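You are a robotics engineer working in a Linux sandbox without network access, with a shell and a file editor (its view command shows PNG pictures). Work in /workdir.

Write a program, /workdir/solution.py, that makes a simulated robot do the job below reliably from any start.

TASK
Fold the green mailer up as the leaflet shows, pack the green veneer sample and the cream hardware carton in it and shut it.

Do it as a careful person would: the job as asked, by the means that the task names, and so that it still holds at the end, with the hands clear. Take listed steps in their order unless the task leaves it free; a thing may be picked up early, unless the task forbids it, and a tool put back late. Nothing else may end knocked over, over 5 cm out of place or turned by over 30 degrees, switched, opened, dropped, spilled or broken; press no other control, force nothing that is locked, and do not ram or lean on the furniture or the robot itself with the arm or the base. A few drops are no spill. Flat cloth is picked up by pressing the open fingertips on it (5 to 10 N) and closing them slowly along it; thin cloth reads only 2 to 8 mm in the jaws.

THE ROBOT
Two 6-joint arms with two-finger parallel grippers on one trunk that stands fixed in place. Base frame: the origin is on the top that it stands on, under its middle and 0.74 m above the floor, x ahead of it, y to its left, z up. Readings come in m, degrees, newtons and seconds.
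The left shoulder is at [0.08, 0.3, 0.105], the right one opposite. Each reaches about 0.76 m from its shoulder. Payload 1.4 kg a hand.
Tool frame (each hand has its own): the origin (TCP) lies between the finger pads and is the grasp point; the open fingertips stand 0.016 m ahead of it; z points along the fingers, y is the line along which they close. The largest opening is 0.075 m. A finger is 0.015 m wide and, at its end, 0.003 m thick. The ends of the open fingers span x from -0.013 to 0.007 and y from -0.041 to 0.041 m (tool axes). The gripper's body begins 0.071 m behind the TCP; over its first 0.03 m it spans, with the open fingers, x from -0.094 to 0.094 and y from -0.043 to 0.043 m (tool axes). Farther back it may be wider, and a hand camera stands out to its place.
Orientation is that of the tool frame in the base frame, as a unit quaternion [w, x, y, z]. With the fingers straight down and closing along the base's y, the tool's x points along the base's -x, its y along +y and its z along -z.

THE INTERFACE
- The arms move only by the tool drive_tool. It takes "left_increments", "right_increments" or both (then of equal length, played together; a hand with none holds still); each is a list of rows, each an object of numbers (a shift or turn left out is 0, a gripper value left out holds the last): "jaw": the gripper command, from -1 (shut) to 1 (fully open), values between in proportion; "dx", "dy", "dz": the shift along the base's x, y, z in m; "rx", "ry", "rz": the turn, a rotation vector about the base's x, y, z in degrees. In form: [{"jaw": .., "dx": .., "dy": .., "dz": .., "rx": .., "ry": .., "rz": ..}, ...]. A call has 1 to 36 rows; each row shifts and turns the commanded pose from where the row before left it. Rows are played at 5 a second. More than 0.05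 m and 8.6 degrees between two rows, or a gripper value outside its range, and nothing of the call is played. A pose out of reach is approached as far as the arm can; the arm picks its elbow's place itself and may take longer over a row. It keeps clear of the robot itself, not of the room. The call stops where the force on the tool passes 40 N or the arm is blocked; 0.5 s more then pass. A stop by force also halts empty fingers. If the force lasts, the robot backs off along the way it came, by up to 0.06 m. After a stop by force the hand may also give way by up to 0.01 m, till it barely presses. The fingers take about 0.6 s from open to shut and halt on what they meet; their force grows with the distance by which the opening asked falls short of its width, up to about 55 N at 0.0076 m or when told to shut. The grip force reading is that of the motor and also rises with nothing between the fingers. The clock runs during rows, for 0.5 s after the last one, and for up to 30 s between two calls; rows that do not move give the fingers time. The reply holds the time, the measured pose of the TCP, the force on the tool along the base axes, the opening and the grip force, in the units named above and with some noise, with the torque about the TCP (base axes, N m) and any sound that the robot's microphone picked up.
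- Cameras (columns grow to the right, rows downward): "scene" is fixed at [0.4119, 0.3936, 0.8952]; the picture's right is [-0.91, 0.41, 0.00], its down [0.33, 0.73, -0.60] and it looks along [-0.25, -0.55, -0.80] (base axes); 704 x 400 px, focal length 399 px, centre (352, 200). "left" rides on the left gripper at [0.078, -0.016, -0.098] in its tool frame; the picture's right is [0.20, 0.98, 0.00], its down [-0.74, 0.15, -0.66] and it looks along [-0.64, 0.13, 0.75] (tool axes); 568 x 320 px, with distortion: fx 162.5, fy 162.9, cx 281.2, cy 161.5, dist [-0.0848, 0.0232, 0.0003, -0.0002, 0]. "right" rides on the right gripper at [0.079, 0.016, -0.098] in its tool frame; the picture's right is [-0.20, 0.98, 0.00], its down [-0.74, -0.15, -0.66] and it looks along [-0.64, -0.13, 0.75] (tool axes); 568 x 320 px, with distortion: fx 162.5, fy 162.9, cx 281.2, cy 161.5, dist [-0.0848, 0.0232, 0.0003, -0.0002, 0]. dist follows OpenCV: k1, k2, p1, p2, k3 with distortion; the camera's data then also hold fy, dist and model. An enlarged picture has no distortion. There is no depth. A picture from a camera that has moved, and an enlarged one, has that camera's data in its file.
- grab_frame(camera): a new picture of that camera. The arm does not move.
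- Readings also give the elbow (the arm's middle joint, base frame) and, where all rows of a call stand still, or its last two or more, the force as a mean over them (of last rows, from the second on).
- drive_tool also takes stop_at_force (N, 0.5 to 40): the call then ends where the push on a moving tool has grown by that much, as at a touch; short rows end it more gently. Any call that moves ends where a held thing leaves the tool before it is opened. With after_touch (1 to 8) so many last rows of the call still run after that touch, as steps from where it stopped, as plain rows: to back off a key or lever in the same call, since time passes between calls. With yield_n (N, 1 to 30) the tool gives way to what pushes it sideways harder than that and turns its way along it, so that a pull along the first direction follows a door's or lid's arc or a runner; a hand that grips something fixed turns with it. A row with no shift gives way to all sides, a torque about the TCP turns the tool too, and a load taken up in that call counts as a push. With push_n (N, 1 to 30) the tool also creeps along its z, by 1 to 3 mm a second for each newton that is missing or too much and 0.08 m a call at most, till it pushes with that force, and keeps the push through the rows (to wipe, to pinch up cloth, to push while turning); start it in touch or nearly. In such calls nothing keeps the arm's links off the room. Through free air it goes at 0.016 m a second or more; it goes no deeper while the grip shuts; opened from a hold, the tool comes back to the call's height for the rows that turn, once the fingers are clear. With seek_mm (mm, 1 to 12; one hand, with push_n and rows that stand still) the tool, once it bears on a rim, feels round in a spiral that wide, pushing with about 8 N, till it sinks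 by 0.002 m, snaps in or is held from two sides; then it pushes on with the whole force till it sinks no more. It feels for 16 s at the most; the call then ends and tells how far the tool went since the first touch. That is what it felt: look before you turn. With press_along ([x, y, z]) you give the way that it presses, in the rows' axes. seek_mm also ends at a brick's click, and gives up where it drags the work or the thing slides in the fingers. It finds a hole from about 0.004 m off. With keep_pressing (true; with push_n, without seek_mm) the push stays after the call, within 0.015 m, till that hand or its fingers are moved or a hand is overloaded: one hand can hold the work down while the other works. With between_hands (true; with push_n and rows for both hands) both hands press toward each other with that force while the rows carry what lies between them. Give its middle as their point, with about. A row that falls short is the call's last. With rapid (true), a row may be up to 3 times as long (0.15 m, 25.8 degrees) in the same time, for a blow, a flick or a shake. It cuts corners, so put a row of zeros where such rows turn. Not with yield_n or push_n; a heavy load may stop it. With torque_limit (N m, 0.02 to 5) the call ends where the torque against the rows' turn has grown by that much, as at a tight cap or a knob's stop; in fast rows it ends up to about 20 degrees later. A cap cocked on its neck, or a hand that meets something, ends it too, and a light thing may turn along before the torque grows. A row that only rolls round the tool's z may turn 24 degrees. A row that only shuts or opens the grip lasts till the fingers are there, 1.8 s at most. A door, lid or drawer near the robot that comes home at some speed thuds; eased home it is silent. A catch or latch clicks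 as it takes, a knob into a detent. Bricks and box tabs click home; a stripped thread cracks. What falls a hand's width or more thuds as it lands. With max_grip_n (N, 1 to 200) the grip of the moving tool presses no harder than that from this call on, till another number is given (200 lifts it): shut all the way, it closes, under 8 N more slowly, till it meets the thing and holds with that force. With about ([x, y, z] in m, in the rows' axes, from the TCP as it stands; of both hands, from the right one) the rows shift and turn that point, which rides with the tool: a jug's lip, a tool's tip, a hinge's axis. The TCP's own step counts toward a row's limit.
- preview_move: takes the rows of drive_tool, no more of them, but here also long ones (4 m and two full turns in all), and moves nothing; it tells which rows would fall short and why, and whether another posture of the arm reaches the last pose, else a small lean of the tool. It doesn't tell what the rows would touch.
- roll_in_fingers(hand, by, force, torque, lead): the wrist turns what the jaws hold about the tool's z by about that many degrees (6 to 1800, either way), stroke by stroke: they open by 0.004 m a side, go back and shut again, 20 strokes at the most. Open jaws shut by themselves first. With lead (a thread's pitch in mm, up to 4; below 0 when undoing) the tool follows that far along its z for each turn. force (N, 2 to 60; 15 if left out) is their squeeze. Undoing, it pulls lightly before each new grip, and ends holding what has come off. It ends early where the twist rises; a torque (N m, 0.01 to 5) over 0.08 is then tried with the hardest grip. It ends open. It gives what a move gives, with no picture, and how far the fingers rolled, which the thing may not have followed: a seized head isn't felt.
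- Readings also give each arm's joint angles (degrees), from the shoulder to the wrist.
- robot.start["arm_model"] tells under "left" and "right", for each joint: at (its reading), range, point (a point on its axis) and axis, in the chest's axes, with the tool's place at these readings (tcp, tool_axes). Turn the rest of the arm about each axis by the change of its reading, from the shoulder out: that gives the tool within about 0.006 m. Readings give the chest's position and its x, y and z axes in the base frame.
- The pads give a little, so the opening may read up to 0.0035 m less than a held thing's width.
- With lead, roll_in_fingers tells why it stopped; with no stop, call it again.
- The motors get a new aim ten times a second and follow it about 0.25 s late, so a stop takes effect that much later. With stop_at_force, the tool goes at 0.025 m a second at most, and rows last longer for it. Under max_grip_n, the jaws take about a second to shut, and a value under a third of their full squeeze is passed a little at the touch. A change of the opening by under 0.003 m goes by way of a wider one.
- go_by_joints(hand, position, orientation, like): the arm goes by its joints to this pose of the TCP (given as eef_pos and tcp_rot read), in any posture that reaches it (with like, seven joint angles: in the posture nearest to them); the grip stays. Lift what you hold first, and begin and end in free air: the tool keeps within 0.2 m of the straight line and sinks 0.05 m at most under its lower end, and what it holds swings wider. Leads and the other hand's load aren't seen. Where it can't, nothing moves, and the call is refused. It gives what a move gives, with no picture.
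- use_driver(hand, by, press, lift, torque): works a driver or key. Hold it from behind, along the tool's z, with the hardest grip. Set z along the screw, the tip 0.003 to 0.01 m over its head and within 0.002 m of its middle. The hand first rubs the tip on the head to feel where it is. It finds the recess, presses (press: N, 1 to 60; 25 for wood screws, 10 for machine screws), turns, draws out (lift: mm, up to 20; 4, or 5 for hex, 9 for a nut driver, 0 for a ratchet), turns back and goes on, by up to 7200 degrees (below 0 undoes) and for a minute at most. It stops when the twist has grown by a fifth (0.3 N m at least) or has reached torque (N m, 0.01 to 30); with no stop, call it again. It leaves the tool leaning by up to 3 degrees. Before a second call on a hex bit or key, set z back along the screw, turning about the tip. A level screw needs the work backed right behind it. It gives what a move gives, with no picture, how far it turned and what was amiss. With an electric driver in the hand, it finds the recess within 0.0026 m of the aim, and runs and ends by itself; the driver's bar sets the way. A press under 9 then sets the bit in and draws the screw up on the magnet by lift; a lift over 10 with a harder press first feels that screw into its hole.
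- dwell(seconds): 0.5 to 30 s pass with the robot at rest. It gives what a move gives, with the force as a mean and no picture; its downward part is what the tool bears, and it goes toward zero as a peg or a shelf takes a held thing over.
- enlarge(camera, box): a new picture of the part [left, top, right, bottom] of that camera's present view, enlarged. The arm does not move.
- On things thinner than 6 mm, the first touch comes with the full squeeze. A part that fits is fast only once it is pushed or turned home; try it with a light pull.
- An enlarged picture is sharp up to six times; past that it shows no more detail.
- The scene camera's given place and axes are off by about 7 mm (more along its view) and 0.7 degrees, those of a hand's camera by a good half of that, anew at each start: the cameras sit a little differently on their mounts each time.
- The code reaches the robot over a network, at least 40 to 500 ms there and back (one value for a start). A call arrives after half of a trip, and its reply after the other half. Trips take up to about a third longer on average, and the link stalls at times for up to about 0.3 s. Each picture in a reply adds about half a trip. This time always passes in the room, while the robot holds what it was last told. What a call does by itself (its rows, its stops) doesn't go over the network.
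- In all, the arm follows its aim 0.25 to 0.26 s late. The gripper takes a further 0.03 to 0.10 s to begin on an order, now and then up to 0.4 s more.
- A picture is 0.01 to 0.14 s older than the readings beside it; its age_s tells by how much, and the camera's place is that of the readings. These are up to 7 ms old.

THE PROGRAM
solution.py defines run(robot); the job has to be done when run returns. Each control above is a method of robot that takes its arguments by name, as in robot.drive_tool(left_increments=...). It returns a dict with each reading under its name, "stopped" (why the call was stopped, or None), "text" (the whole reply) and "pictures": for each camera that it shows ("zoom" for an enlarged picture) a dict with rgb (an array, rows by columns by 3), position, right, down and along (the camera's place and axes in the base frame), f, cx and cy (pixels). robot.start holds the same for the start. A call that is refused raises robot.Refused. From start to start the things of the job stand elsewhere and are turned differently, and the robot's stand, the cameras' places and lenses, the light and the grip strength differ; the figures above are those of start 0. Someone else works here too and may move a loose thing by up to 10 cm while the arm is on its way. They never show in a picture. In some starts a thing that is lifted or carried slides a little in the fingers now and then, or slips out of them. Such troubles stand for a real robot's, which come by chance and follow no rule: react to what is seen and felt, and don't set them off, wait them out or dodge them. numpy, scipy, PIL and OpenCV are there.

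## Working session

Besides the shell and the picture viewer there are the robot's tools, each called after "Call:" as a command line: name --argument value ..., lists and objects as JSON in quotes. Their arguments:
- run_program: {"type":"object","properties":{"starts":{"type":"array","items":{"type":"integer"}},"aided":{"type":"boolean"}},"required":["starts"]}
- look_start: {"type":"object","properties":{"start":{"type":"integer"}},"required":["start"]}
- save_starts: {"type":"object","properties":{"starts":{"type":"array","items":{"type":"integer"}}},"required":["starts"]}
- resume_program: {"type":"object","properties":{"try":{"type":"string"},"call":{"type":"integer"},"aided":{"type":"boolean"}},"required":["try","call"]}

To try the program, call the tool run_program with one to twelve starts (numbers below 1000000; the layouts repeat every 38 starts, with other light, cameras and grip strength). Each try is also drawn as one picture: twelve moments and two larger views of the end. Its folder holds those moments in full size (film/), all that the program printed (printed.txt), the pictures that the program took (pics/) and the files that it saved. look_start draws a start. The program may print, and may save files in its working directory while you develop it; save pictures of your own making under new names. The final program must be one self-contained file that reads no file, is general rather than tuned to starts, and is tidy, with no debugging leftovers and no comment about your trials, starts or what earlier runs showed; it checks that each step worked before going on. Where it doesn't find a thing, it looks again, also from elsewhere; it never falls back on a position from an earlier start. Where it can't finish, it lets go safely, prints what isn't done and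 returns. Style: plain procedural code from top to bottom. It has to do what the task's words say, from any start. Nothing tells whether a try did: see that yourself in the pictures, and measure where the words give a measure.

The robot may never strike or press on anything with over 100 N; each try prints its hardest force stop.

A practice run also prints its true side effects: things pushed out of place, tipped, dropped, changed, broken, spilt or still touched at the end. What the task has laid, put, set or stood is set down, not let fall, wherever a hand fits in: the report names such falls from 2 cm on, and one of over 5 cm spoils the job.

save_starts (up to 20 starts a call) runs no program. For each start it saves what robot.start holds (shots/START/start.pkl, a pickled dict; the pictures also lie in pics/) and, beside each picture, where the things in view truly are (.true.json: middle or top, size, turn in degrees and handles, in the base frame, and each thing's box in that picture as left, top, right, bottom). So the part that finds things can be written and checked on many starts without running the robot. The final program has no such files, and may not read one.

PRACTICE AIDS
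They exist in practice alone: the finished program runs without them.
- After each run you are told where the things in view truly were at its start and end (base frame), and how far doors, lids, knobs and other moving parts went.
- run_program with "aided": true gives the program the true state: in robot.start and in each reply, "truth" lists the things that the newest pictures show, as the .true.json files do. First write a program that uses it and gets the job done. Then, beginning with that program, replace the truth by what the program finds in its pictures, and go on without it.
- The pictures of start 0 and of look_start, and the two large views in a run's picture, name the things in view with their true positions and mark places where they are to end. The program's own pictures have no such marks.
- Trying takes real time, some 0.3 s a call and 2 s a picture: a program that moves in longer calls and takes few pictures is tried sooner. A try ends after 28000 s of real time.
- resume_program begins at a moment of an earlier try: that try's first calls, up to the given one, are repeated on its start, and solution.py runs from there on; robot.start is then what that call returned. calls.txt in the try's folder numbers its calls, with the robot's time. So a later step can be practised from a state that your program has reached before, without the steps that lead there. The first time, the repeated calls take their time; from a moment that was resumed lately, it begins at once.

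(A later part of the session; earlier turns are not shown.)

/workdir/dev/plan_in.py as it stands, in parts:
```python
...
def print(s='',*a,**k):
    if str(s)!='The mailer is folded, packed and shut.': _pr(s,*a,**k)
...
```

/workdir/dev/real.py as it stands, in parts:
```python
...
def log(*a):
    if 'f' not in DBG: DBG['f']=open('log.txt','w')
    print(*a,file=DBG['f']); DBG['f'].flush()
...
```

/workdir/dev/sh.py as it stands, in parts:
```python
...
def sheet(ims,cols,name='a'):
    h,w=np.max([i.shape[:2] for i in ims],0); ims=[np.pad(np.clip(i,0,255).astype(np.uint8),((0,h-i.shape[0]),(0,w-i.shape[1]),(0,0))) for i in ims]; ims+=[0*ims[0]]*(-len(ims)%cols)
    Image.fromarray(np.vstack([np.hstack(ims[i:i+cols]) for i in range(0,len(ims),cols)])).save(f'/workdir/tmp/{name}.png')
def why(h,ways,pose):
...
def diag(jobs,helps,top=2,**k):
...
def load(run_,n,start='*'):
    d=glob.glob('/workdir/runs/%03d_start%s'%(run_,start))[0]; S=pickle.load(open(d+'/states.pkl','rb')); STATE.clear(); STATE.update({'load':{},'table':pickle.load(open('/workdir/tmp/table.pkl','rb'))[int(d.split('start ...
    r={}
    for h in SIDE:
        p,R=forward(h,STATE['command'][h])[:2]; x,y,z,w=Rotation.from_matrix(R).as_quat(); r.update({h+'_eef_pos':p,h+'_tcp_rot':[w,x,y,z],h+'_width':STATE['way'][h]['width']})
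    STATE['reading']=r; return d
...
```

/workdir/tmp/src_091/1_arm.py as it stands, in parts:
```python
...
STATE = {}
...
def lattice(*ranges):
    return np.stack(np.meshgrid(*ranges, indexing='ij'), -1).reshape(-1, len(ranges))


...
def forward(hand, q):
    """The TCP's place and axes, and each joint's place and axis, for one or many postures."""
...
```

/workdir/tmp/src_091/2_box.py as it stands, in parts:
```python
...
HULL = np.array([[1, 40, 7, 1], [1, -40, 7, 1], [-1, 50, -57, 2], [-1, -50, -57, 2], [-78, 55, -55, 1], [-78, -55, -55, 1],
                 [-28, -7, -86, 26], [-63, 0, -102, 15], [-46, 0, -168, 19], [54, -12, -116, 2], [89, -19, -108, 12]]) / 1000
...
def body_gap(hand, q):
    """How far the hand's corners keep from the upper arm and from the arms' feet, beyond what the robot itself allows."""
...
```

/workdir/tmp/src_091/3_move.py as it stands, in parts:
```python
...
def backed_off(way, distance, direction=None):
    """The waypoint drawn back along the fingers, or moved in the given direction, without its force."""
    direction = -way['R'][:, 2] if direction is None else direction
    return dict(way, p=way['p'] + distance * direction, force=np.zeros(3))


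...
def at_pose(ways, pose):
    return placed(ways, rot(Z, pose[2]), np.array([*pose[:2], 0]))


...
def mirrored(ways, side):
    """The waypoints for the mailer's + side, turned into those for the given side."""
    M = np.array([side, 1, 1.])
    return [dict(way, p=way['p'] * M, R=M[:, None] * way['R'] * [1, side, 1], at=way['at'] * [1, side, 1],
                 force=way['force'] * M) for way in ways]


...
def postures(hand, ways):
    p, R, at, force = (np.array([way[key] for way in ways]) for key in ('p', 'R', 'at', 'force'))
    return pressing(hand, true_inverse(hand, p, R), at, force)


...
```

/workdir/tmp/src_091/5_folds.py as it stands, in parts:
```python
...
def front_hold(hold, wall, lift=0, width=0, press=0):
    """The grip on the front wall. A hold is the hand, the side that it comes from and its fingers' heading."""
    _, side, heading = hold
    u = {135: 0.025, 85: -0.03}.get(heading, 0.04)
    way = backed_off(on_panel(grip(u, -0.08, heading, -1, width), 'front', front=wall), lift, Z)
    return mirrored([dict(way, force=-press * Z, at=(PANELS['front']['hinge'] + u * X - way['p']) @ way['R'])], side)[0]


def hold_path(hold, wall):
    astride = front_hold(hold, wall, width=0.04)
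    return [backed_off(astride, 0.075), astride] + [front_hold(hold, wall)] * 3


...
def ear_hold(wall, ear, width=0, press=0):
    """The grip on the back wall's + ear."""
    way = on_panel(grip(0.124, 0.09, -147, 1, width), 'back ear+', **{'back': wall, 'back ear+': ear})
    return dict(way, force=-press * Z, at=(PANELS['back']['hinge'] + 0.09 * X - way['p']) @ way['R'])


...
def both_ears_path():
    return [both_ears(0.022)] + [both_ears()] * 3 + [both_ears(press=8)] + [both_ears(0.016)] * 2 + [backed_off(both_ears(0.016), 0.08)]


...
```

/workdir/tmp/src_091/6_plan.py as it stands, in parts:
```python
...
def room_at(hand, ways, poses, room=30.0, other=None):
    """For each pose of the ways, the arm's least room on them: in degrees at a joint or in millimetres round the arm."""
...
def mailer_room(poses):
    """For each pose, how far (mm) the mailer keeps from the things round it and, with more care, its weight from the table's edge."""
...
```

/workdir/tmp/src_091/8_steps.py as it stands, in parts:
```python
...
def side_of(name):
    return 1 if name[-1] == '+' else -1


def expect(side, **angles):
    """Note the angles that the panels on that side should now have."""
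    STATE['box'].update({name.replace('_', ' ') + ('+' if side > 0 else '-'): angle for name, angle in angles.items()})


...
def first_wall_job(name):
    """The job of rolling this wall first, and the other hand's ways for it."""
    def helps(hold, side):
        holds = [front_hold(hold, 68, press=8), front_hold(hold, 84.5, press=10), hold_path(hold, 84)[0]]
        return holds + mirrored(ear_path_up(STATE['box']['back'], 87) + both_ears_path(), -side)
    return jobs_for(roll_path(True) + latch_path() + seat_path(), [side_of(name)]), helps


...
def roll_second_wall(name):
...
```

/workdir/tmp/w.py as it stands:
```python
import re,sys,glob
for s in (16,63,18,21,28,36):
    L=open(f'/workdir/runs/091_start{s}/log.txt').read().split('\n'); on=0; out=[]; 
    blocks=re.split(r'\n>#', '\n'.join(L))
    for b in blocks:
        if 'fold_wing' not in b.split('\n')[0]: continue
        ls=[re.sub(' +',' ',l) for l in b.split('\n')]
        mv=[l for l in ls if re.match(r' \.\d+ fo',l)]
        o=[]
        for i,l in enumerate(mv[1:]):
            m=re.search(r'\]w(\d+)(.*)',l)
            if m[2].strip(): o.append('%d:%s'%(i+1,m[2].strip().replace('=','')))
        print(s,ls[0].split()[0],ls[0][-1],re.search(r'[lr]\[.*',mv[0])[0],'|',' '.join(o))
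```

```bash
cd /workdir && sed -i "s/            if m\[2\].strip(): o.append.*/            if i+1 in (4,8,10): o.append('%d:%s'%(i+1,re.search(r'[lr]\\\\[.*\\\\]w',l)[0]))/" tmp/w.py && python3 tmp/w.py | tr -s ' ' | cut -c1-130; ./lt 91 16 550-560 590-602; ./lt 91 10 230-300
```

```text
16 520 - r[-1 -6 -2]F[-2 0 12]w2 | 4:l[ 0 -9 4]F[-1 2 0]w 8:l[ 1 -6 3]F[-1 2 1]w 10:l[ 2 -1 1]F[-2 1 0]w
16 557 + l[-1 -2 0]F[-1 -1 11]w2 | 4:r[-1 0 2]F[2 3 0]w 8:r[-2 -5 3]F[1 1 2]w 10:r[-4 11 7]F[2 3 1]w
16 601 + l[-1 -2 0]F[-1 -1 11]w2 | 4:r[-3 -4 1]F[1 3 0]w 8:r[-2 -6 1]F[0 2 0]w 10:r[-3 10 6]F[3 2 1]w
16 631 + l[-1 -2 0]F[-1 -1 11]w2 | 4:r[-2 -4 1]F[0 2 1]w 8:r[-1 -6 3]F[-1 1 0]w 10:r[-4 10 5]F[2 3 1]w
16 661 + l[-1 -2 0]F[ 0 -1 12]w2 | 4:r[-1 -2 1]F[1 2 0]w 8:r[-3 -5 3]F[1 1 0]w 10:r[-4 13 7]F[2 3 1]w
16 691 + l[-2 -3 0]F[-1 -1 11]w2 | 4:r[-3 -1 0]F[1 2 0]w 8:r[-2 -5 4]F[0 3 0]w 10:r[-3 12 4]F[3 3 0]w
63 541 - r[-7 1 2]F[-3 0 11]w2 | 4:l[-1 0 1]F[-2 3 0]w 8:l[ 1 -4 4]F[-2 3 1]w 10:l[2 8 5]F[-1 3 1]w
63 581 - r[-6 0 1]F[-2 0 12]w2 | 4:l[ 0 -2 1]F[ 0 3 -1]w 8:l[ 1 -6 2]F[0 2 0]w 10:l[3 7 7]F[-2 3 1]w
63 613 - r[-5 -1 2]F[ 0 0 12]w2 | 4:l[ 0 -4 2]F[-1 2 -1]w 8:l[-3 -9 5]F[0 2 1]w 10:l[-4 -1 -3]F[-1 2 0]w
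63 643 + l[ 4 -1 2]F[ 2 0 10]w2 | 4:r[-1 -2 -1]F[1 2 0]w 8:r[-4 -4 4]F[0 4 0]w 10:r[-1 3 -4]F[ 2 2 -1]w
18 461 - r[-1 0 0]F[ 1 -2 12]w2 | 4:l[ 0 -2 -3]F[0 2 0]w 8:l[ 1 -4 2]F[-2 2 1]w 10:l[ 0 3 -5]F[-1 2 0]w
18 505 + l[ 0 0 -3]F[-1 0 10]w2 | 4:r[ 0 -3 1]F[2 3 0]w 8:r[ 0 -7 3]F[ 1 1 -1]w 10:r[1 4 1]F[4 3 1]w
18 565 + l[-3 -2 -3]F[-1 -1 12]w2 | 4:r[ 1 -6 2]F[ 0 2 -1]w 8:r[ 0 -6 1]F[0 2 0]w 10:r[ 3 0 -4]F[ 2 1 -2]w
21 404 + l[ 2 3 -2]F[ 1 0 10]w2 | 4:r[-1 -5 -1]F[1 3 0]w 8:r[-2 -3 0]F[0 2 1]w 10:r[ 1 1 -4]F[ 1 2 -1]w
21 440 - r[ 2 1 -2]F[-1 -1 11]w2 | 4:l[5 2 0]F[-1 3 0]w 8:l[ 4 -3 0]F[0 3 0]w 10:l[-2 2 -7]F[-3 2 0]w
28 384 - r[ 2 -1 0]F[-1 -1 11]w2 | 4:l[ 0 -1 0]F[-1 3 0]w 8:l[ 0 -3 2]F[-1 1 0]w 10:l[ 1 1 -1]F[-1 2 0]w
28 427 + l[-2 1 -1]F[ 2 -1 9]w2 | 4:r[-2 1 2]F[2 4 1]w 8:r[ 0 -6 2]F[2 3 1]w 10:r[ 5 1 -6]F[4 3 0]w
36 430 - r[0 0 1]F[ 0 1 12]w2 | 4:l[ 0 -3 0]F[-2 2 0]w 8:l[ 1 -3 2]F[-1 1 -1]w 10:l[-4 2 -5]F[-3 1 -1]w
36 474 + l[ 0 1 -1]F[ 1 -1 9]w2 | 4:r[-2 -3 3]F[1 3 0]w 8:r[-1 -8 3]F[1 3 0]w 10:r[ 3 -2 -5]F[2 1 0]w
.550 fo005 l[2 1 1]F[-1 0 -1]w6; .551 fo005 l[2 1 1]F[0 0 1]w6; .552 fo005 l[2 1 1]F[0 -1 0]w6; .553 fo007 l[1 0 1]F[0 -1 1]w34 L=3 w-=144; .554 fo007 l[3 1 3]F[0 1 1]w34 w-=99; l#557 l 0.94 M25,0,-71 e-1,-1,-1; >#557 fold_wing wing+; plan r13(23,0,-102) -1 125; .559 br704 r[-4 1 1]F[-1 0 0]w2
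.590 fo005 r[-2 -1 1]F[0 0 2]w0 L=5; .591 fo005 r[-2 0 1]F[0 1 1]w0; .592 fo005 r[-2 0 1]F[0 0 -1]w0; .593 fo005 r[-2 0 1]F[-1 0 0]w0; .594 fo005 r[-2 0 1]F[-1 0 0]w0; .595 fo007 r[-1 2 1]F[1 0 0]w34 L=11; .596 fo007 r[-2 0 1]F[0 2 1]w34; l#601 r 0.76 M25,0,-100 e1,-1,0 L=5 ~t+-0 ~w+98; >#601 fold_wing wing+; plan r13(23,0,-101) -1 125; .602 fo004 l[-1 -2 0]F[-1 -1 11]w2
l#230 l 0.85 M26,-4,-110 e-1,1,0; plan r7(27,-3,-66) -1 125; plan l6(27,3,-114) 1 125; >#230 roll_first_wall outer-; plan l6(27,3,-114) 1 125; .232 br704 r[3 3 0]F[1 1 0]w2 F=67; l#235 l 0.85 M27,0,-110 e-1,0,0; .236 re661 r[1 0 -4]F[2 1 0]w40 F=60; l#240 r 0.89 M27,0,-110 e-3,2,0; .242 ta677 r[-1 1 1]F[1 0 1]w2 F=68; .243 br704 r[1 2 0]F[1 0 1]w2; l#246 l 0.84 M28,3,-114 e-3,0,0; .247 re661 r[1 -1 -4]F[0 1 -2]w40 F=60; l#251 r 0.88 M28,3,-114 e-3,2,0; .253 nu950 r[3 -3 -5]F[0 1 0]w22 B=52 o+=51; l#256 r 0.87 M28,3,-116 e-3,2,0 o-=49; plan l6(27,3,-114) 1 125; .258 ta677 r[-1 0 1]F[0 -1 1]w2 F=67; .259 ro919 r[1 -3 -2]F[-1 0 7]w2; .261 ro920 l[3 -1 1]F[-2 1 0]w75 B=48 o-=90 fe-=89 be-=89; .262 ro921 r[2 -3 -2]F[1 -1 12]w2 F=84; .263 ro922 l[1 -5 -1]F[-4 -2 4]w65 t-=22 i-=25 fe-=105 be-=95; .264 re661 r[0 -1 -4]F[0 -1 0]w40; l#267 r 0.87 M28,3,-116 e-3,0,0 ~t-35 ~fe-90; .269 ro930 r[-1 -2 -2]F[0 0 0]w2 F=81; .270 ro933 r[-2 -4 -6]F[0 1 10]w2 B=86 be+=90 t-=28 fe-=90 be-=90; .271 ro938 l[-1 -11 -4]F[0 -3 22]w52 F=90 fe+=87 t-=98; .272 ro939 r[-1 -3 -2]F[-1 -2 9]w2 o+=43; ! 274 stopped in row 4 (right hand): the force on the tool passed its limit at 40 N; TROUBLE#276 a move was cut short move_hands>play; state F=87 t-=73 i-=107; .280 le580 l[-1 -1 -2]F[0 0 0]w28 be+=88 t-=78 i-=101; .281 le580 r[1 3 -2]F[0 1 -1]w22 F=83 fe+=81 be+=79; l#286 l 0.84 M28,3,-118 e-2,0,1 B=83 ~t-35 ~i-15; >#286 roll_first_wall outer-;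 plan l6(27,3,-114) 1 125; .289 ta677 r[0 0 1]F[0 0 0]w2 tilt15; .290 br704 r[-2 0 1]F[-1 -1 0]w2 tilt15; l#293 l 0.25 M28,4,-115 e-4,-1,1 tilt15 ~B96 ~t-35 ~i-15; l#296 l 0.24 M28,4,-115 e-4,-1,1 tilt15 ~B95 ~o+80 ~o-107 ~t-35 ~i-15; l#299 l 0.27 M28,4,-114 e-6,-1,-1 tilt15 ~o+80 ~o-115 ~t-35 ~i-15; TROUBLE#299 the mailer does not look as expected look; state tilt15
```

```bash
cd /workdir && sed -n 1,104p src/5_folds.py | grep -v '^$' | head -60; sed -n '/^def ear_path_up/,/^def in_front/p' src/5_folds.py| grep -v '^$'; python3 - <<'E'
exec(open('/workdir/dev/sh.py').read())
f=sorted(glob.glob('/workdir/runs/091_start10/t*.png')); print(f)
sheet([np.array(Image.open(a).convert('RGB')) for a in f[:2]],2)
E
```

```text
# ---------------------------------------------------------------- the hands' paths, in the mailer's axes
def tipped(angle):
    """The axes of a tool whose jaws close along v, its fingers tipped by the angle toward the front wall's edge."""
    return tool_axes(-Y * sin(angle) - Z * cos(angle), X)
def pinch_path(wall, u):
    """One finger presses beside the front wall's hinge, the other nips its edge, and the hand tips over and back."""
    reach = 0.0608 * cos(wall)
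    outer, wide = -np.sign(tipped(0)[1, 1]), min(OPEN, reach + 0.014)
    beside = np.array([u, -0.0615 - reach, 0])
    heel = beside + wide * Y + CARD * Z
    ways = [step(beside + 0.06 * Z, tipped(-6), wide, outer),
            step(beside + 0.008 * Z, tipped(-6), wide, outer, pace=0.02),
            step(beside, tipped(-6), wide, outer, -4 * Z, pace=0.004),
            step((beside + heel) / 2, tipped(-3.5), wide, 0, -15 * Z)]
    for share in (0.25, 0.5, 0.75, 1, 1):
        width = wide - share * 0.005
        way = step(heel - Y * width / 2 * (1 - 0.6 * share) - 0.001 * Z, tipped(share - 3.5), width, -0.6 * share * outer, -17 * Z)
        ways.append(dict(way, width=wide - 0.016 * share))
    for angle, press in [(a, 17) for a in np.r_[0, np.linspace(4, 55, 8)]] + [(55, 6), (12, 5)]:
        way = step(heel + 0.003 * sin(angle) * Z, tipped(angle), wide - 0.005 - 0.003 * sin(angle), -outer, -press * Z, 0.016)
        ways.append(dict(way, width=wide - 0.022))
    return ways + [step(heel + 0.004 * Z, tipped(5), OPEN, -outer), step(heel + 0.07 * Z, tipped(0), OPEN, -outer)]
def overfold_path(wall, u):
    """The closing jaws stand the half raised front wall up, and the hand bends it on past upright."""
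    hinge, inner, wide = np.array([u, -0.0565, CARD / 2]), np.sign(tipped(0)[1, 1]), min(OPEN, 0.0608 * cos(wall) + 0.018)
    heel = hinge + [0, 0.004, CARD / 2]
    ways = [step(heel + height * Z, tipped(0), wide, inner) for height in (0.07, 0.008)]
    ways += [step(heel, tipped(0), width, inner, -12 * Z, 0.005) for width in [wide] + [0.003] * 4]
    ways += [step(hinge - 0.009 * tipped(angle)[:, 2], tipped(angle), 0, 0, -4 * Z, 0.02) for angle in (0, 46, 46)]
    ways += [step(hinge + 0.011 * Z, tipped(-6), width, pace=0.02) for width in (0, 0.04, 0.04, 0.04)]
    return ways + [backed_off(ways[-1], 0.07)]
def grip(u, v, heading, side, width=0):
    """The fingertips either side of the flat card at (u, v), pointing along the heading, the camera to one side."""
    along = rot(Z, heading)[:, 0]
    return step([u, v, CARD / 2], tool_axes(along, side * np.cross(Z, along)), width, pace=0.02)
def on_panel(way, name, **angles):
    return placed([way], *panel_frames(dict(FLAT, **angles))[name])[0]
def front_hold(hold, wall, lift=0, width=0, press=0):
    """The grip on the front wall. A hold is the hand, the side that it comes from and its fingers' heading."""
    _, side, heading = hold
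    u = {135: 0.025, 85: -0.03}.get(heading, 0.04)
    way = backed_off(on_panel(grip(u, -0.08, heading, -1, width), 'front', front=wall), lift, Z)
    return mirrored([dict(way, force=-press * Z, at=(PANELS['front']['hinge'] + u * X - way['p']) @ way['R'])], side)[0]
def hold_path(hold, wall):
    astride = front_hold(hold, wall, width=0.04)
    return [backed_off(astride, 0.075), astride] + [front_hold(hold, wall)] * 3
def press_path(hold, far_forward):
    """Shut fingers come down on the bottom, from over the front wall; far forward, they leave room for the back wall to lean in."""
    u, v, heading, lean, force = (0.06, -0.023, 110, 60, 16) if far_forward else (0.03, 0.005, hold[2] - 10, 68, 12)
    R = on_panel(grip(0, 0, heading, 1 if far_forward and hold[2] != 125 else -1), 'front', front=lean)['R']
    press = mirrored([step([u, v, CARD + 0.002], R, 0, 0, -force * Z, 0.01)], hold[1])[0]
    return [dict(backed_off(press, 0.09, Z), pace=0.03), dict(backed_off(press, 0.018, Z), pace=0.02), backed_off(press, 0.002, Z), press, press]
def wing_catch(heading):
    """The open jaws come in from the side and take the + wing of the lifted blank, then sink with it."""
    catch = backed_off(on_panel(grip(0.105, 0.16, heading, 1, OPEN), 'wing+', **{'wing+': 28}), 0.038, Z)
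    return [backed_off(catch, 0.065, X), catch, dict(catch, width=0),
            on_panel(grip(0.105, 0.17, heading, 1), 'wing+', back=18, **{'wing+': 25})]
def back_path(top, heading):
    """With the + wing loose between the jaws, the hand raises the back wall to the top angle and lets it come back half way."""
    R = grip(0, 0, heading, 1)['R']
def ear_path_up(wall, top):
    """The jaws take the back wall's + ear, bring the wall to the top angle and open again."""
    wall = max(wall, 47)
    astride = ear_hold(wall, 70, 0.03)
    return [backed_off(astride, 0.06), astride] + [ear_hold(wall, 70)] * 3 + [
        ear_hold(wall + 3, 90, press=8), ear_hold(top, 90, press=10)] + [ear_hold(top - 2, 88, 0.022)] * 2
def both_ears_path():
    return [both_ears(0.022)] + [both_ears()] * 3 + [both_ears(press=8)] + [both_ears(0.016)] * 2 + [backed_off(both_ears(0.016), 0.08)]
def under_flap(tip, lean, push=(0, 0, 0), camera=-120):
    return step(np.array(tip) / 1000, leaning(lean, 0, camera), 0, 0, push, 0.02)
def span(first, second, lean, push=(0, 0, 0), pace=0.015):
    """The fingertips at two points (in mm), the first one pushing, with the hand leant away from its camera."""
    first, second = np.array([first, second]) / 1000
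    y = unit(first - second)
    return step(first, rot(y, lean) @ tool_axes(y * y[2] - Z, np.cross(Z, y)), np.linalg.norm(first - second), 1, push, pace)
def flap_path():
    """The fingers go under the + side flap of the lifted blank and push it well past upright."""
    stages = [((245, -32, 70), 35), ((242, -32, 20), 35), ((202, -32, 20), 37), ((190, -25, 42), 45), ((163, -15, 68), 48, (-0.7, 0, 0.7)),
              ((134, -8, 82), 45, (-1.2, 0, 0.5)), ((107, -8, 68), 45, (-2, 0, 0)), ((84, -8, 58), 45, (-3.3, 0, -0.8))]
    stages += [((70, -8, 49), 45, (-4.2, 0, -2.3))] * 6 + [((107, -8, 60), 45), ((150, -8, 55), 45), ((205, -8, 90), 45)]
    return [under_flap(*numbers) for numbers in stages]
def roll_path(first):
    """One finger rolls the + inner wall over the ears, then the jaws slide down the double wall and squeeze it.
    On the first side, the other finger rights the front wall while the top crease is pressed, and then swings round the corner.
    """
    under = np.array([(224, -15, 40), (200, -15, 37), (188, -15, 54), (165, -15, 68), (134, -11, 82)])
    pushes = [(0, 0, 0), (0, 0, 0), (0, 0, 0.5), (-0.7, 0, 0.7), (-1.2, 0, 0.5)]
    if first:
        ways = [under_flap(tip, 45, push, -175) for tip, push in zip(under, pushes)] + [span(*numbers) for numbers in (
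            ((107, -6, 94), (112, -72, 60), 38, (-2, 0, 0)), ((86, -6, 92), (90, -65, 55), 35, (-3, 0, -1)),
            ((81, -6, 84), (86, -62, 52), 33, (-2, 0, -4)),
            ((75, -6, 72), (84, -61, 46), 30, (-2, 0, -7)), ((76, -4, 61), (86, -60, 40), 32, (-1.5, 0, -13)),
            ((76, -4, 61), (85, -46, 43), 32, (-1.5, 1, -16), 0.004), ((76, -4, 59), (85, -45, 41), 32, (-1.5, 1, -19), 0.001),
            ((71, -6, 57), (84, -61, 36), 22, (-1.5, 0, -6)),
            ((71, -12, 58), (100, -68, 36), 16, (-1.5, 0, -4.5)), ((71, -20, 58), (120, -52, 32), -5, (-1.5, 0, -4.5)))]
    else:
        ways = [span(tip, tip + (1, 0, -1), -15, push) for tip, push in zip(under, pushes)] + [span(*numbers) for numbers in (
            ((107, -14, 94), (140, -14, 66), -20, (-2, 0, 0)), ((86, -14, 92), (122, -14, 65), -20, (-3, 0, -1)),
            ((81, -14, 84), (118, -14, 58), -20, (-2, 0, -4)),
            ((72, -14, 72), (109, -14, 49), -20, (-1.5, 0, -4.5)))]
    return ways + [span(*numbers) for numbers in (
        ((71, -24, 57), (103, -24, 37), -20, (-1, 0, -4.5)), ((69, -24, 45), (101, -24, 32), -20, (0, 0, -4)),
        ((71, -18, 28), (102, -18, 22), -18, (0, 0, -3)), ((72, -14, 15), (102, -14, 12), -20, (0, 0, -3)),
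        ((72, -14, 15), (101, -14, 12), -20))] + [double_wall(0.013)] * 3
def double_wall(height, width=0, press=0):
    """The jaws astride the + double wall."""
    return step([0.095, -0.014, height], leaning(0, -20, -90), width, 0, press * (0.08 * X - Z), 0.012)
def latch_path():
    """The jaws rub down the double wall, loosen, take it anew, and at last leave it."""
    return [double_wall(0.014, 0, 8), double_wall(0.011, 0, 14), double_wall(0.011, 0.012, 8), double_wall(0.024, 0.012),
            double_wall(0.011, 0.03), backed_off(double_wall(0.06, 0.03), 0.035)]
def seat_path():
    """The jaws right the front wall and slide down it, till a finger's side presses the + double wall home."""
    def astride(wall, height, width, press=0):
        way = on_panel(grip(0.038, -0.055 - height, 145, -1, width), 'front', front=wall)
        return dict(way, force=-press * Z, at=([0.08, -0.05, 0.06] - way['p']) @ way['R'])
    return [backed_off(astride(86, 0.048, 0.03), 0.06), astride(86, 0.048, 0.03)] + [astride(86, 0.046, 0.004)] * 2 + [
        astride(95, 0.046, 0.004), astride(95, 0.044, 0.004, 5)] + [astride(95, 0.037, 0.004, 22)] * 3 + [
        astride(88, 0.042, 0.03), astride(88, 0.05, 0.03), backed_off(astride(88, 0.055, 0.03), 0.04)]
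def in_front(v, z, lean, push_v=0, push_z=0, out=35):
['/workdir/runs/091_start10/t276.png', '/workdir/runs/091_start10/t299.png', '/workdir/runs/091_start10/t316.png', '/workdir/runs/091_start10/t339.png', '/workdir/runs/091_start10/t361.png', '/workdir/runs/091_start10/t370.png']
```

View /workdir/tmp/a.png

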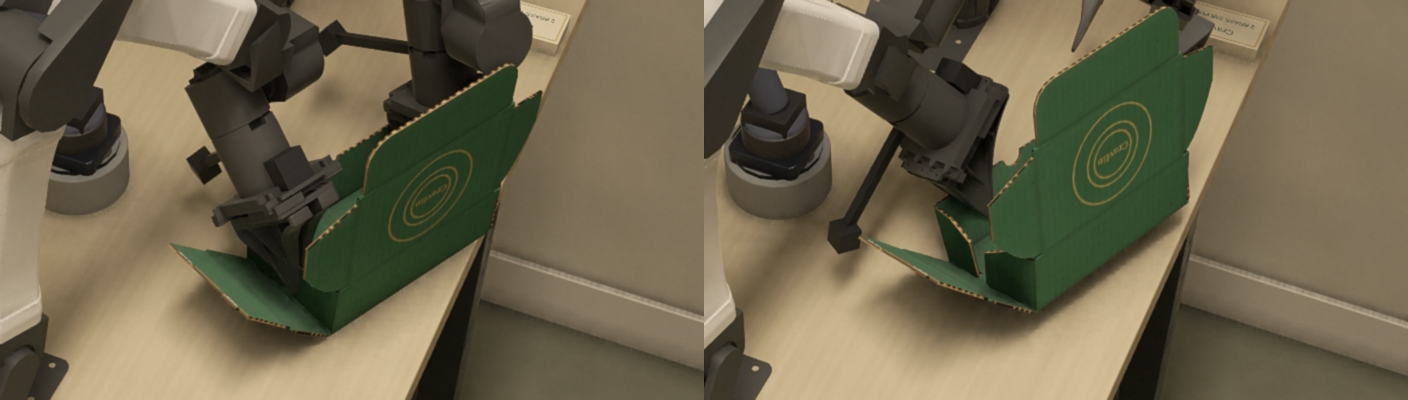

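```bash
cd /workdir && ./ed <<'E'
sub('5',"[(119, 20, 110, (-1.5, -3, 0))] * 2","[(119, 20, 110, (-1.5, -3, 0))] + [(114, 6, 110, (-2, -3, 0))] * 2","second = [(155, 35, 120)","second = [(155, 25, 120)")
sub('8',"""    side, STATE['clicks'] = side_of(name), 0
""","""    side, STATE['clicks'] = side_of(name), 0
    expect(side, outer=90, top=82, inner=98, front_ear=90, back_ear=90)
""","""    expect(side, outer=90, top=82, inner=98, front_ear=90, back_ear=90)
    if not""","    if not",
'''def roll_first_wall(name):''','''def stays_rolled(name):
    """Whether the side wall is seen to hold, although its tabs were not heard; it is pressed home later."""
    return min(STATE['box'][panel] for panel in (name, 'top' + name[-1], 'back')) > 72


def roll_first_wall(name):''',
'''grips both ears."""
''','''grips both ears."""
    if stays_rolled(name):
        return STATE['folded'].append(name)
''','''def roll_second_wall(name):
''','''def roll_second_wall(name):
    if stays_rolled(name):
        return STATE['folded'].append(name)
''')
E
cat dev/map.py | head -30; cat > tmp/q.py <<'E'
exec(open('/workdir/dev/sh.py').read())
for st in (45,6,75,15,27,63):
    L=open(f'/workdir/runs/091_start{st}/log.txt').read(); n=int(re.search(r'>#(\d+) roll_first',L)[1])
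    load(91,n,st); print(st,n,'leaf',STATE['leaflet'],'tab',STATE['table'],'B%d'%STATE['box']['back'],STATE['error']['left'][:6].round(1),STATE['error']['right'][:6].round(1))
    print(re.findall(r'plan (\w+\(.*)',L)[-30:] if st==45 else '')
    for t in '+-': diag(*first_wall_job(t),top=2)
E
python3 tmp/q.py
```

```text
def topmap(n=None,extra=[]):
    im=np.full((420,620,3),255,np.uint8); f=lambda p:(int(310-p[1]*330),int(280-p[0]*330))
    g=lattice(np.arange(-.42,.85,.003),np.arange(-.93,.93,.003),[0])
    for m,c in ((on_table(g)>0,(225,215,190)),(leaflet_distance(g+.02*Z)<0.004,(90,90,255))):
        u,v=(310-g[m,1]*330).astype(int),(280-g[m,0]*330).astype(int); im[np.clip(v,0,419),u]=c
    for h in SIDE: cv2.circle(im,f(foot_of(h)),18,(0,0,0),-1)
    cv2.circle(im,f([0,0]),17,(90,90,90),-1)
    for b,c in [(STATE['box'],(0,130,0))]+[(lying_at(p,FLAT),(255,0,0)) for p in extra]:
        for k,(R,t) in panel_frames(b).items(): cv2.polylines(im,[np.array([f(R@np.r_[o,0]+t) for o in PANELS[k]['outline']])],True,c)
    for k,p in STATE['items'].items(): cv2.polylines(im,[np.array([f(x) for x in put(np.array([[-.5,-.5,0],[-.5,.5,0],[.5,.5,0],[.5,-.5,0]])*ITEMS[k],p)])],True,(200,100,0),2)
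    for x in(.2,.4,.6): cv2.line(im,f([x,.9]),f([x,-.9]),(200,200,200))
    cv2.putText(im,str(n),(5,25),0,.8,(0,0,0),2); return im
45 307 leaf [  0.432  -0.102 -53.1  ] tab [  0.109  -0.439 -44.65 ] B39 [-0.  -0.3  0.2  1.7 -1.1 -0.5] [-0.2  0.2  0.6  3.3 -0.6  1.1]
['l4(27,-42,-66) -1 85', 'l13(32,-45,-54) -1 100', 'l4(27,-42,-66) -1 85', 'l13(29,-45,-60) -1 100', 'l4(27,-42,-66) -1 85', 'l13(29,-45,-60) -1 100', 'r13(20,-9,-96) -1 125', 'r13(23,-7,-84) -1 125', 'r13(22,-8,-85) -1 125', 'l13(23,-7,-66) 1 125', 'l11(29,-42,-84) -1 85', 'r3(24,-12,-84) -1 125', 'l13(29,-40,-90) -1 85', 'l13(29,-40,-90) -1 85', 'r9(35,-25,-126) -1 125']
r alone14 -
l alone0 -
6 357 leaf [  0.49  -0.14 -42.  ] tab [  0.159  -0.48  -44.925] B39 [ 0.1 -0.3  0.1 -2.6 -1.2 -0.3] [-0.5  0.2  0.4  1.3  0.8 -2.7]

r alone14 -
l alone1 -
75 352 leaf [  0.516  -0.153 -46.8  ] tab [  0.193  -0.488 -44.775] B40 [ 0.1 -0.2 -0.4 -2.4  0.9  0.9] [-0.1  0.5  1.  -3.3 -0.3 -1.2]

r alone14 1 n0 (-1, 135) [   0.315   -0.18  -102.   ] 2own@15 4J6@29 8J4@0 / 5J3@10 6J4@10 14leaf@6 gap44 w38b3-w1b3 card24 w35b26
r alone14 1 n0 (-1, 125) [   0.315   -0.18  -102.   ] 2own@15 4J6@29 8J4@0 / 5J3@10 6J4@10 14leaf@6 gap43 w38b3-w1b3 card24 w35b26
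l alone6 2 n0 (1, 85) [   0.225   -0.105 -108.   ] 1leaf@6 6J6@7 14table@35 / 2J4@21 15table@11 16own@6 gap-66 w31b8-w1b9 card23 w41b16
l alone6 -
15 309 leaf [  0.449  -0.09  -43.8  ] tab [  0.117  -0.447 -44.025] B38 [ 0.2  0.1  0.1 -1.5 -1.2  1.4] [-0.1  0.1  1.4  0.1  1.5 -0.7]

r alone14 1 n0 (-1, 135) [   0.3    -0.18 -108.  ] -3own@15 9J4@29 14table@35 / 2J3@10 13J4@5 15table@11 gap44 w38b3-w1b3 card38 w35b26
r alone14 1 n0 (-1, 125) [   0.3    -0.18 -108.  ] -3own@15 9J4@29 14table@35 / 2J3@10 13J4@5 15table@11 gap43 w38b3-w1b3 card38 w35b26
l alone0 -
27 330 leaf [  0.457  -0.078 -39.3  ] tab [  0.123  -0.43  -44.675] B41 [-0.  -0.1 -0.  -0.2  0.5  0.2] [ 0.4  0.3 -0.5 -2.   0.7  1. ]

r alone14 5 n0 (-1, 135) [   0.315   -0.165 -102.   ] 11J6@29 11J4@0 14own@15 / 10leaf@6 15table@11 15J4@10 gap44 w38b3-w1b3 card36 w35b26
r alone14 5 n0 (-1, 125) [   0.315   -0.165 -102.   ] 11J6@29 11J4@0 14own@15 / 10leaf@6 15table@11 15J4@10 gap43 w38b3-w1b3 card36 w35b26
l alone0 -
63 359 leaf [   0.398    0.041 -142.8  ] tab [   0.071    0.385 -135.45 ] B41 [-0.6 -0.2  1.1  2.7 -2.3  1.8] [-0.  -0.  -0.2  1.6  0.7  1.8]

r alone0 -
l alone14 4 n0 (1, 125) [  0.315   0.165 -78.   ] 8own@15 10J6@29 14table@35 / 5leaf@6 13J3@10 14J4@10 gap43 w38b7-w1b7 card37 w35b26
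l alone14 4 n0 (1, 100) [  0.315   0.165 -78.   ] 8own@15 10J6@29 14table@35 / 5leaf@6 13J3@10 14J4@10 gap-2 w31b7-w1b9 card37 w35b26
```

```bash
cd /workdir && cat > tmp/q.py <<'E'
exec(open('/workdir/dev/sh.py').read())
import sys
def epu(wall,top,dw=3,ear=90,e0=70,back=0.06):
    wall=max(wall,47); astride=ear_hold(wall,e0,0.03)
    return [backed_off(astride,back),astride,ear_hold(wall+dw,ear,press=8),ear_hold(top,90,press=10),ear_hold(top-2,88,0.022)]
def thin(w): return [a for a,b in zip(w,[None]+w) if a is not b]
for st in map(int,sys.argv[1:]):
    L=open(f'/workdir/runs/091_start{st}/log.txt').read(); n=int(re.search(r'>#(\d+) roll_first',L)[1]); load(91,n,st)
    P=lattice(np.arange(.22,.40,.0075),np.arange(-.26,-.05,.0075),range(-135,-75,3))
    (hand,side,ways),=first_wall_job('+')[0]
    for rad in (1,12):
        HULL[-1,3]=rad/1000
        r=room_at(hand,thin(ways),P); r[r>0]=np.minimum(r[r>0],2*mailer_room(P[r>0]))
        for k in ({},dict(dw=10,ear=82),dict(dw=14,ear=80),dict(dw=12,ear=82,e0=76)):
            hold=('left',-1,125); ow=hold_path(hold,68)[:3:2]+[front_hold(hold,68,press=8),front_hold(hold,84.5,press=10),hold_path(hold,84)[0]]+mirrored(epu(50,87,**k)+thin(both_ears_path()),-side)
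            b=room_at('left',ow,P,r); i=b.argmax()
            print(st,rad,list(k.values()),*(('%.1f n%d'%(b[i],(b>0).sum()),P[i],why(hand,ways,P[i]),'/',why('left',ow,P[i])) if b[i]>0 else '-'))
E
python3 tmp/q.py 45 75 > tmp/o1 & python3 tmp/q.py 6 15 > tmp/o2; wait; cat tmp/o1 tmp/o2
```

```text
45 1 [] 3.1 n3 [   0.295   -0.192 -111.   ] -6own@15 4J6@29 14J4@3 / 3J3@7 15table@8 18leaf@6
45 1 [10, 82] 4.0 n4 [   0.295   -0.192 -111.   ] -6own@15 4J6@29 14J4@3 / 15table@8 16J3@5 18leaf@6
45 1 [14, 80] 4.0 n4 [   0.295   -0.192 -111.   ] -6own@15 4J6@29 14J4@3 / 15table@8 16J3@5 18leaf@6
45 1 [12, 82, 76] 4.0 n3 [   0.295   -0.192 -111.   ] -6own@15 4J6@29 14J4@3 / 7J3@5 15table@8 23leaf@6
45 12 [] -
45 12 [10, 82] -
45 12 [14, 80] -
45 12 [12, 82, 76] -
75 1 [] 12.0 n70 [   0.318   -0.177 -108.   ] 8own@15 11J4@0 14table@35 / 12J3@7 12J4@7 15table@8
75 1 [10, 82] 12.0 n95 [   0.318   -0.177 -108.   ] 8own@15 11J4@0 14table@35 / 15table@8 17J4@5 17leaf@6
75 1 [14, 80] 12.0 n95 [   0.318   -0.177 -108.   ] 8own@15 11J4@0 14table@35 / 15table@8 17J4@5 17leaf@6
75 1 [12, 82, 76] 12.0 n77 [   0.318   -0.177 -108.   ] 8own@15 11J4@0 14table@35 / 12J4@5 15table@8 21J3@6
75 12 [] 4.0 n19 [   0.318   -0.177 -105.   ] 6own@15 10J4@0 14table@35 / 14J4@7 15table@8 16J3@7
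75 12 [10, 82] 7.5 n32 [   0.325   -0.185 -108.   ] 10own@15 11J4@0 14table@35 / 13J4@5 15table@8 17leaf@6
75 12 [14, 80] 7.5 n32 [   0.325   -0.185 -108.   ] 10own@15 11J4@0 14table@35 / 13J4@5 15table@8 17leaf@6
75 12 [12, 82, 76] 7.2 n23 [   0.325   -0.185 -105.   ] 8own@15 9J4@0 9J6@29 / 11J4@5 15table@8 19J3@6
6 1 [] 7.4 n13 [   0.303   -0.185 -108.   ] -6own@15 7J6@29 12J4@3 / 12J3@7 12J4@7 15table@8
6 1 [10, 82] 7.4 n21 [   0.303   -0.185 -108.   ] -6own@15 7J6@29 12J4@3 / 15table@8 18leaf@6 18J4@5
6 1 [14, 80] 7.4 n21 [   0.303   -0.185 -108.   ] -6own@15 7J6@29 12J4@3 / 15table@8 18leaf@6 18J4@5
6 1 [12, 82, 76] 7.4 n15 [   0.303   -0.185 -108.   ] -6own@15 7J6@29 12J4@3 / 13J4@5 15table@8 22J3@6
6 12 [] 1.0 n1 [   0.31    -0.185 -108.   ] -2own@15 10J6@29 13J4@3 / 7J3@7 13leaf@6 15table@8
6 12 [10, 82] 4.2 n5 [   0.318   -0.192 -108.   ] -1own@15 8J6@29 13J4@3 / 11J3@5 14leaf@6 15table@8
6 12 [14, 80] 4.2 n5 [   0.318   -0.192 -108.   ] -1own@15 8J6@29 13J4@3 / 11J3@5 14leaf@6 15table@8
6 12 [12, 82, 76] 1.0 n2 [   0.31    -0.185 -108.   ] -2own@15 10J6@29 13J4@3 / 11J4@5 15table@8 19J3@6
15 1 [] 11.7 n50 [   0.303   -0.177 -108.   ] 0own@15 11J4@29 14table@35 / 15table@8 16J4@7 18J3@7
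15 1 [10, 82] 12.6 n66 [   0.31    -0.185 -111.   ] 3own@15 14J4@29 14table@35 / 13J3@5 15table@8 23leaf@6
15 1 [14, 80] 12.6 n66 [   0.31    -0.185 -111.   ] 3own@15 14J4@29 14table@35 / 13J3@5 15table@8 23leaf@6
15 1 [12, 82, 76] 11.7 n55 [   0.303   -0.177 -108.   ] 0own@15 11J4@29 14table@35 / 15table@8 16J4@5 27leaf@6
15 12 [] 3.7 n16 [   0.318   -0.177 -111.   ] 11own@6 14table@35 16J4@3 / 3J3@7 13leaf@6 15table@8
15 12 [10, 82] 8.5 n27 [   0.318   -0.185 -108.   ] 4own@15 13J6@29 14J4@0 / 15table@8 16J4@5 17leaf@6
15 12 [14, 80] 8.5 n27 [   0.318   -0.185 -108.   ] 4own@15 13J6@29 14J4@0 / 15table@8 16J4@5 17leaf@6
15 12 [12, 82, 76] 7.6 n19 [   0.318   -0.185 -108.   ] 4own@15 13J6@29 14J4@0 / 7J3@5 15table@8 23leaf@6
```

```bash
cd /workdir; cat src/8b_items.py; ./lt 91 27 | cut -c1-1200; grep -n "loc#\|moved#\|TROUBLE\|drag" runs/091_start27/log.txt | tr -s ' ' | tr '\n' ';'; cat > tmp/q.py <<'E'
exec(open('/workdir/dev/sh.py').read())
load(91,307,45); (hand,side,ways),=first_wall_job('+')[0]
for i in (6,15,16):
    q=postures(hand,at_pose(ways[i:i+1],np.array([.295,-.192,-111])))[0]; p,R,pl,ax=forward(hand,q); c=p+HULL[-1,:3]*[1,-1,1]@R.T; print(q.round(),c,c-pl[1],body_gap(hand,q))
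E
python3 tmp/q.py
```

```text
# ---------------------------------------------------------------- the items

def grasp(turn, lean):
    """The grip across an item's middle, in its own axes."""
    return step([0, 0, 0.003], rot(Z, turn) @ leaning(lean, 0, 0), 0)


def pick_path(shut):
    astride = dict(shut, width=OPEN)
    return [backed_off(astride, 0.05), dict(astride, pace=0.015)] + [shut] * 5 + [backed_off(shut, 0.035, Z)]


def put_path(shut, floor, over):
    """The item goes down from the height over onto the floor; the jaws open and rise again."""
    down = backed_off(shut, floor, Z)
    loose = dict(down, width=0.062)
    return [backed_off(shut, over, Z), backed_off(down, 0.01, Z), dict(down, pace=0.005), down, loose, loose, backed_off(loose, over - floor, Z)]


def free_spots(name, poses, margin):
    """Which poses leave the item on the table and clear of the robot and the other things."""
    corners = put(lattice([-0.5, 0, 0.5], [-0.5, 0.5], [0]) * ITEMS[name], poses)
    others = np.vstack([item_balls(), POST[:1], [[*foot_of(hand)[:2], 0, 0.04 + margin] for hand in SIDE]])
    return np.min([on_table(corners).min(-1), leaflet_distance(corners).min(-1) - margin,
                   card_distance(panel_frames(STATE['box']), corners).min(-1) - margin,
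                   ball_gap(with_radii(corners, [margin] * 6), others)], 0) > 0


def grips_on(name):
    """The hands and grips that reach the item, with their room. Where it lies too cramped, it is first drawn out."""
    grips = list(product(SIDE, (0, 180), (0, 15, 30, -15, -30)))
    for _ in range(3):
        pose = STATE['last seen'][name] = STATE['items'].pop(name)
        shifts = lattice(*[np.arange(-8, 9) * 0.02] * 2, [0])
        poses = pose + np.vstack([0 * Z, shifts[free_spots(name, pose + np.linspace(0.3 * shifts, shifts, 4), 0.003).all(0)]])
        rooms = np.array([room_at(hand, pick_path(grasp(turn, lean)), poses, 15) for hand, turn, lean in grips])
        if rooms[:, 0].max() > 3:
            STATE['items'][name] = pose
            return [(*option, room) for option, room in zip(grips, rooms[:, 0]) if room > 3]
        merits = rooms.max(0) * (1 + free_spots(name, poses, 0.022)) - 80 * np.linalg.norm(poses - pose, axis=1)
        goal = poses[merits.argmax()]
        if (goal == pose).all():
            STATE['items'][name] = pose
            break
        drag(ITEMS[name] * lattice([0, 0.3, -0.3], [0, 0.25, -0.25], [1]), pose, goal)
        STATE['last seen'][name] = goal
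        locate(name)
    raise Trouble('no hand can grip the %s' % name)


def rise(hand, height):
    """Take the shut hand straight up to the height, if the arm reaches that far."""
    way = STATE['way'][hand] = dict(STATE['way'][hand], width=0)
    higher = backed_off(way, max(0, height - way['p'][2]), Z)
    if joint_room(postures(hand, [higher])[0]) > 1:
        move(hand, [higher])


def carry(hand, way):
    """Carry the item to the waypoint, and keep it low as far as the mailer allows."""
    low = dict(way, p=np.r_[way['p'][:2], min(way['p'][2], STATE['way'][hand]['p'][2])])
    line = np.linspace(STATE['command'][hand], postures(hand, [low])[0], 15)
    to_mailer = card_distance(panel_frames(STATE['box']), true_forward(hand, line)[0])
    count = np.cumprod(np.minimum(to_mailer - 0.08, arm_room(hand, line, OPEN, STATE['box'])) > 0.015).sum()
    if count > 2:
        travel(hand, way_at(hand, line[count - 1], 0))
    rise(hand, way['p'][2])
    travel(hand, way)


def move_item(name, hand, shut, path, spot=None):
    """Take the item from the table and set it down by the path, at the spot or in the mailer. Where that fails, it goes back."""
    pose = STATE['items'].pop(name)
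    pick, ways = at_pose(pick_path(shut), pose), on_box(path) if spot is None else at_pose(path, spot)
    visit(hand, pick[:-1], max_grip_n=35)
    if abs(opening(hand) - ITEMS[name][1]) > 0.005:
        raise Trouble('the %s is not in the jaws' % name)
    STATE.update(carried=name, grips={hand: ITEMS[name][1] - 0.007}, load={hand: (item_points(name) - shut['p']) @ shut['R']})
    try:
        move(hand, pick[-1:])
        carry(hand, ways[0])
        if spot is None and mailer_moved(hand):
            ways = on_box(path)
            travel(hand, ways[0])
        move(hand, ways[1:4])
    except Trouble:
        STATE['grips'] = {}
        if abs(opening(hand) - ITEMS[name][1]) < 0.005:
            rise(hand, ways[0]['p'][2])
            visit(hand, at_pose(put_path(shut, 0, 0.035), pose))
        STATE['last seen'][name] = np.r_[STATE['way'][hand]['p'][:2], pose[2]]
        raise
    finally:
        STATE.update(grips={}, load={})
    move(hand, ways[4:])


def put_aside(name, track):
    """Lay the item aside if it is near the blank's track or where the hands will work."""
    work = np.linspace(track[-1, :2], [0.24, 0], 8)
    frames = panel_frames(FLAT)

    def distance(poses):
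        seen = (poses[:, None] - track) * [1, 1, 0]
        to_blank = card_distance(frames, np.einsum('nki,kij->nkj', seen, rot(Z, track[:, 2]))).min(1) - 0.1
        return 1000 * np.minimum(np.minimum(to_blank, 0.5 * (np.linalg.norm(poses[:, None, :2] - work, axis=2).min(1) - 0.43)), 0.02)
    if name in STATE['items'] and distance(STATE['items'][name][None])[0] > -10:
        return
    if name not in STATE['items']:
        locate(name)
    spots = lattice(np.arange(-0.3, 0.7, 0.03), np.arange(-0.84, 0.85, 0.03), range(0, 360, 45))
    options, pose = grips_on(name), STATE['items'].pop(name)
    spots = spots[free_spots(name, spots, 0.035)]
    merit, best, choice = distance(spots) - 20 * np.linalg.norm(wrapped(spots - pose) * [1, 1, 0.001], axis=1), distance(pose[None])[0] + 15, None
    for hand, turn, lean, room in options:
        behind_post = (spots[:, 0] < 0.13) & (spots[:, 1] * SIDE[hand] < 0.33)
        room = room_at(hand, put_path(grasp(turn, lean), 0, 0.045)[::3], spots, min(room, 12) * ~behind_post)
        scores = merit + 3 * (room - 12) - abs(lean) / 10 - 999 * (room <= 0)
        if scores.max() > best:
            best, choice = scores.max(), (hand, grasp(turn, lean), spots[scores.argmax()])
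    STATE['items'][name] = pose
    if choice:
        hand, shut, spot = choice
        rest(OTHER[hand])
        move_item(name, hand, shut, put_path(shut, 0, 0.045), spot)
        STATE['items'][name] = spot


def put_in(name):
    """Set the item into the mailer, on what is there already."""
    if name not in STATE['items']:
        locate(name)
    floor = CARD + sum(ITEMS[other][2] for other in STATE['packed'])
    options = grips_on(name)
    options = [option for option in options if option[3] >= min(5, max(room for *_, room in options))]
    jobs = [(hand, (turn, lean), put_path(grasp(turn + flip, lean), floor, 0.085))
            for hand, turn, lean, _ in options if lean >= min(0, max(option[2] for option in options)) for flip in (0, 180)]
    hand, (turn, lean), ways, _ = arrange(jobs, lambda hold, side: [])
    release()
    look(hand=hand)
    rest(OTHER[hand])
    locate(name, hand)
    STATE['worker'] = hand
    move_item(name, hand, grasp(turn, lean), ways)


27: #63rafrwa drag3(6,-12) #68rafrwa drag3(2,-4) #78rafrwa #84rafrwa #90rafrwa #101rafrwa ! 103 stopped in row 13 (right hand): the force on the tool  E#105 A MOVE WAS CUT SHORT #119rafrwa #125rafrwa #168rabawa #182ovbawa #210foeaf- #232foeab- #251foeaf+ #269foeab+ #280raflo- #305raflo+ #330rofiwao+ ! 380 heard: click, click #385stw- #400rosewao- ! 424 heard: click, click #428sewao- #445sewao+ l#471 r 0.69 #471puin E#485 THE VENEER SAMPLE IS NOT IN THE JAWS #494puin E#498 NO HAND CAN GRIP THE VENEER SAMPLE #508puin E#508 NO HAND CAN GRIP THE VENEER SAMPLE #516puin E#516 NO HAND CAN GRIP THE VENEER SAMPLE #524puin E#524 NO HAND CAN GRIP THE VENEER SAMPLE #532puin E#532 NO HAND CAN GRIP THE VENEER SAMPLE #540puin E#540 NO HAND CAN GRIP THE VENEER SAMPLE E#548 THE VENEER SAMPLE IS NOT PACKED END#555 t1223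 real1996
3: loc#41 v [ 14. 12. 130.] e [ 1. -1. 1.];4: loc#47 h [ 58. -47. 124.] e [ 0. 3. -0.];5:TROUBLE#47 there is no place where both hands reach the mailer best_place;13: moved#55 v l;19: moved#63 h r;21: drag3(6,-12);25: drag3(2,-4);40:TROUBLE#105 a move was cut short move_hands>play;51:TROUBLE#133 there is no place where both hands reach the mailer best_place;62:TROUBLE#168 there is no place where both hands reach the mailer best_place;160:TROUBLE#330 there is no place where both hands reach the mailer best_place;244: loc#483 v [21. 33. 89.] e [-0. -3. -1.];246:TROUBLE#485 the veneer sample is not in the jaws move_item;251: loc#498 v [18. 40. 91.] e [-2. 1. 1.];252:TROUBLE#498 no hand can grip the veneer sample put_in>grips_on;256:TROUBLE#508 no hand can grip the veneer sample put_in>grips_on;260:TROUBLE#516 no hand can grip the veneer sample put_in>grips_on;264:TROUBLE#524 no hand can grip the veneer sample put_in>grips_on;268:TROUBLE#532 no hand can grip the veneer sample put_in>grips_on;272:TROUBLE#540 no hand can grip the veneer sample put_in>grips_on;275:TROUBLE#548 the veneer sample is not packed do_job>pack;[-48. -41. 156.  58.  45.  49.] [ 0.167 -0.238  0.212] [0.093 0.077 0.107] 0.017492390290938076
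[-21. -38. 151.  43.  63.  11.] [ 0.115 -0.251  0.123] [0.036 0.056 0.018] -0.006279259343845073
[ -8. -38. 150.  42.  77.  19.] [ 0.121 -0.235  0.12 ] [0.041 0.068 0.015] 0.005537275851862131
```

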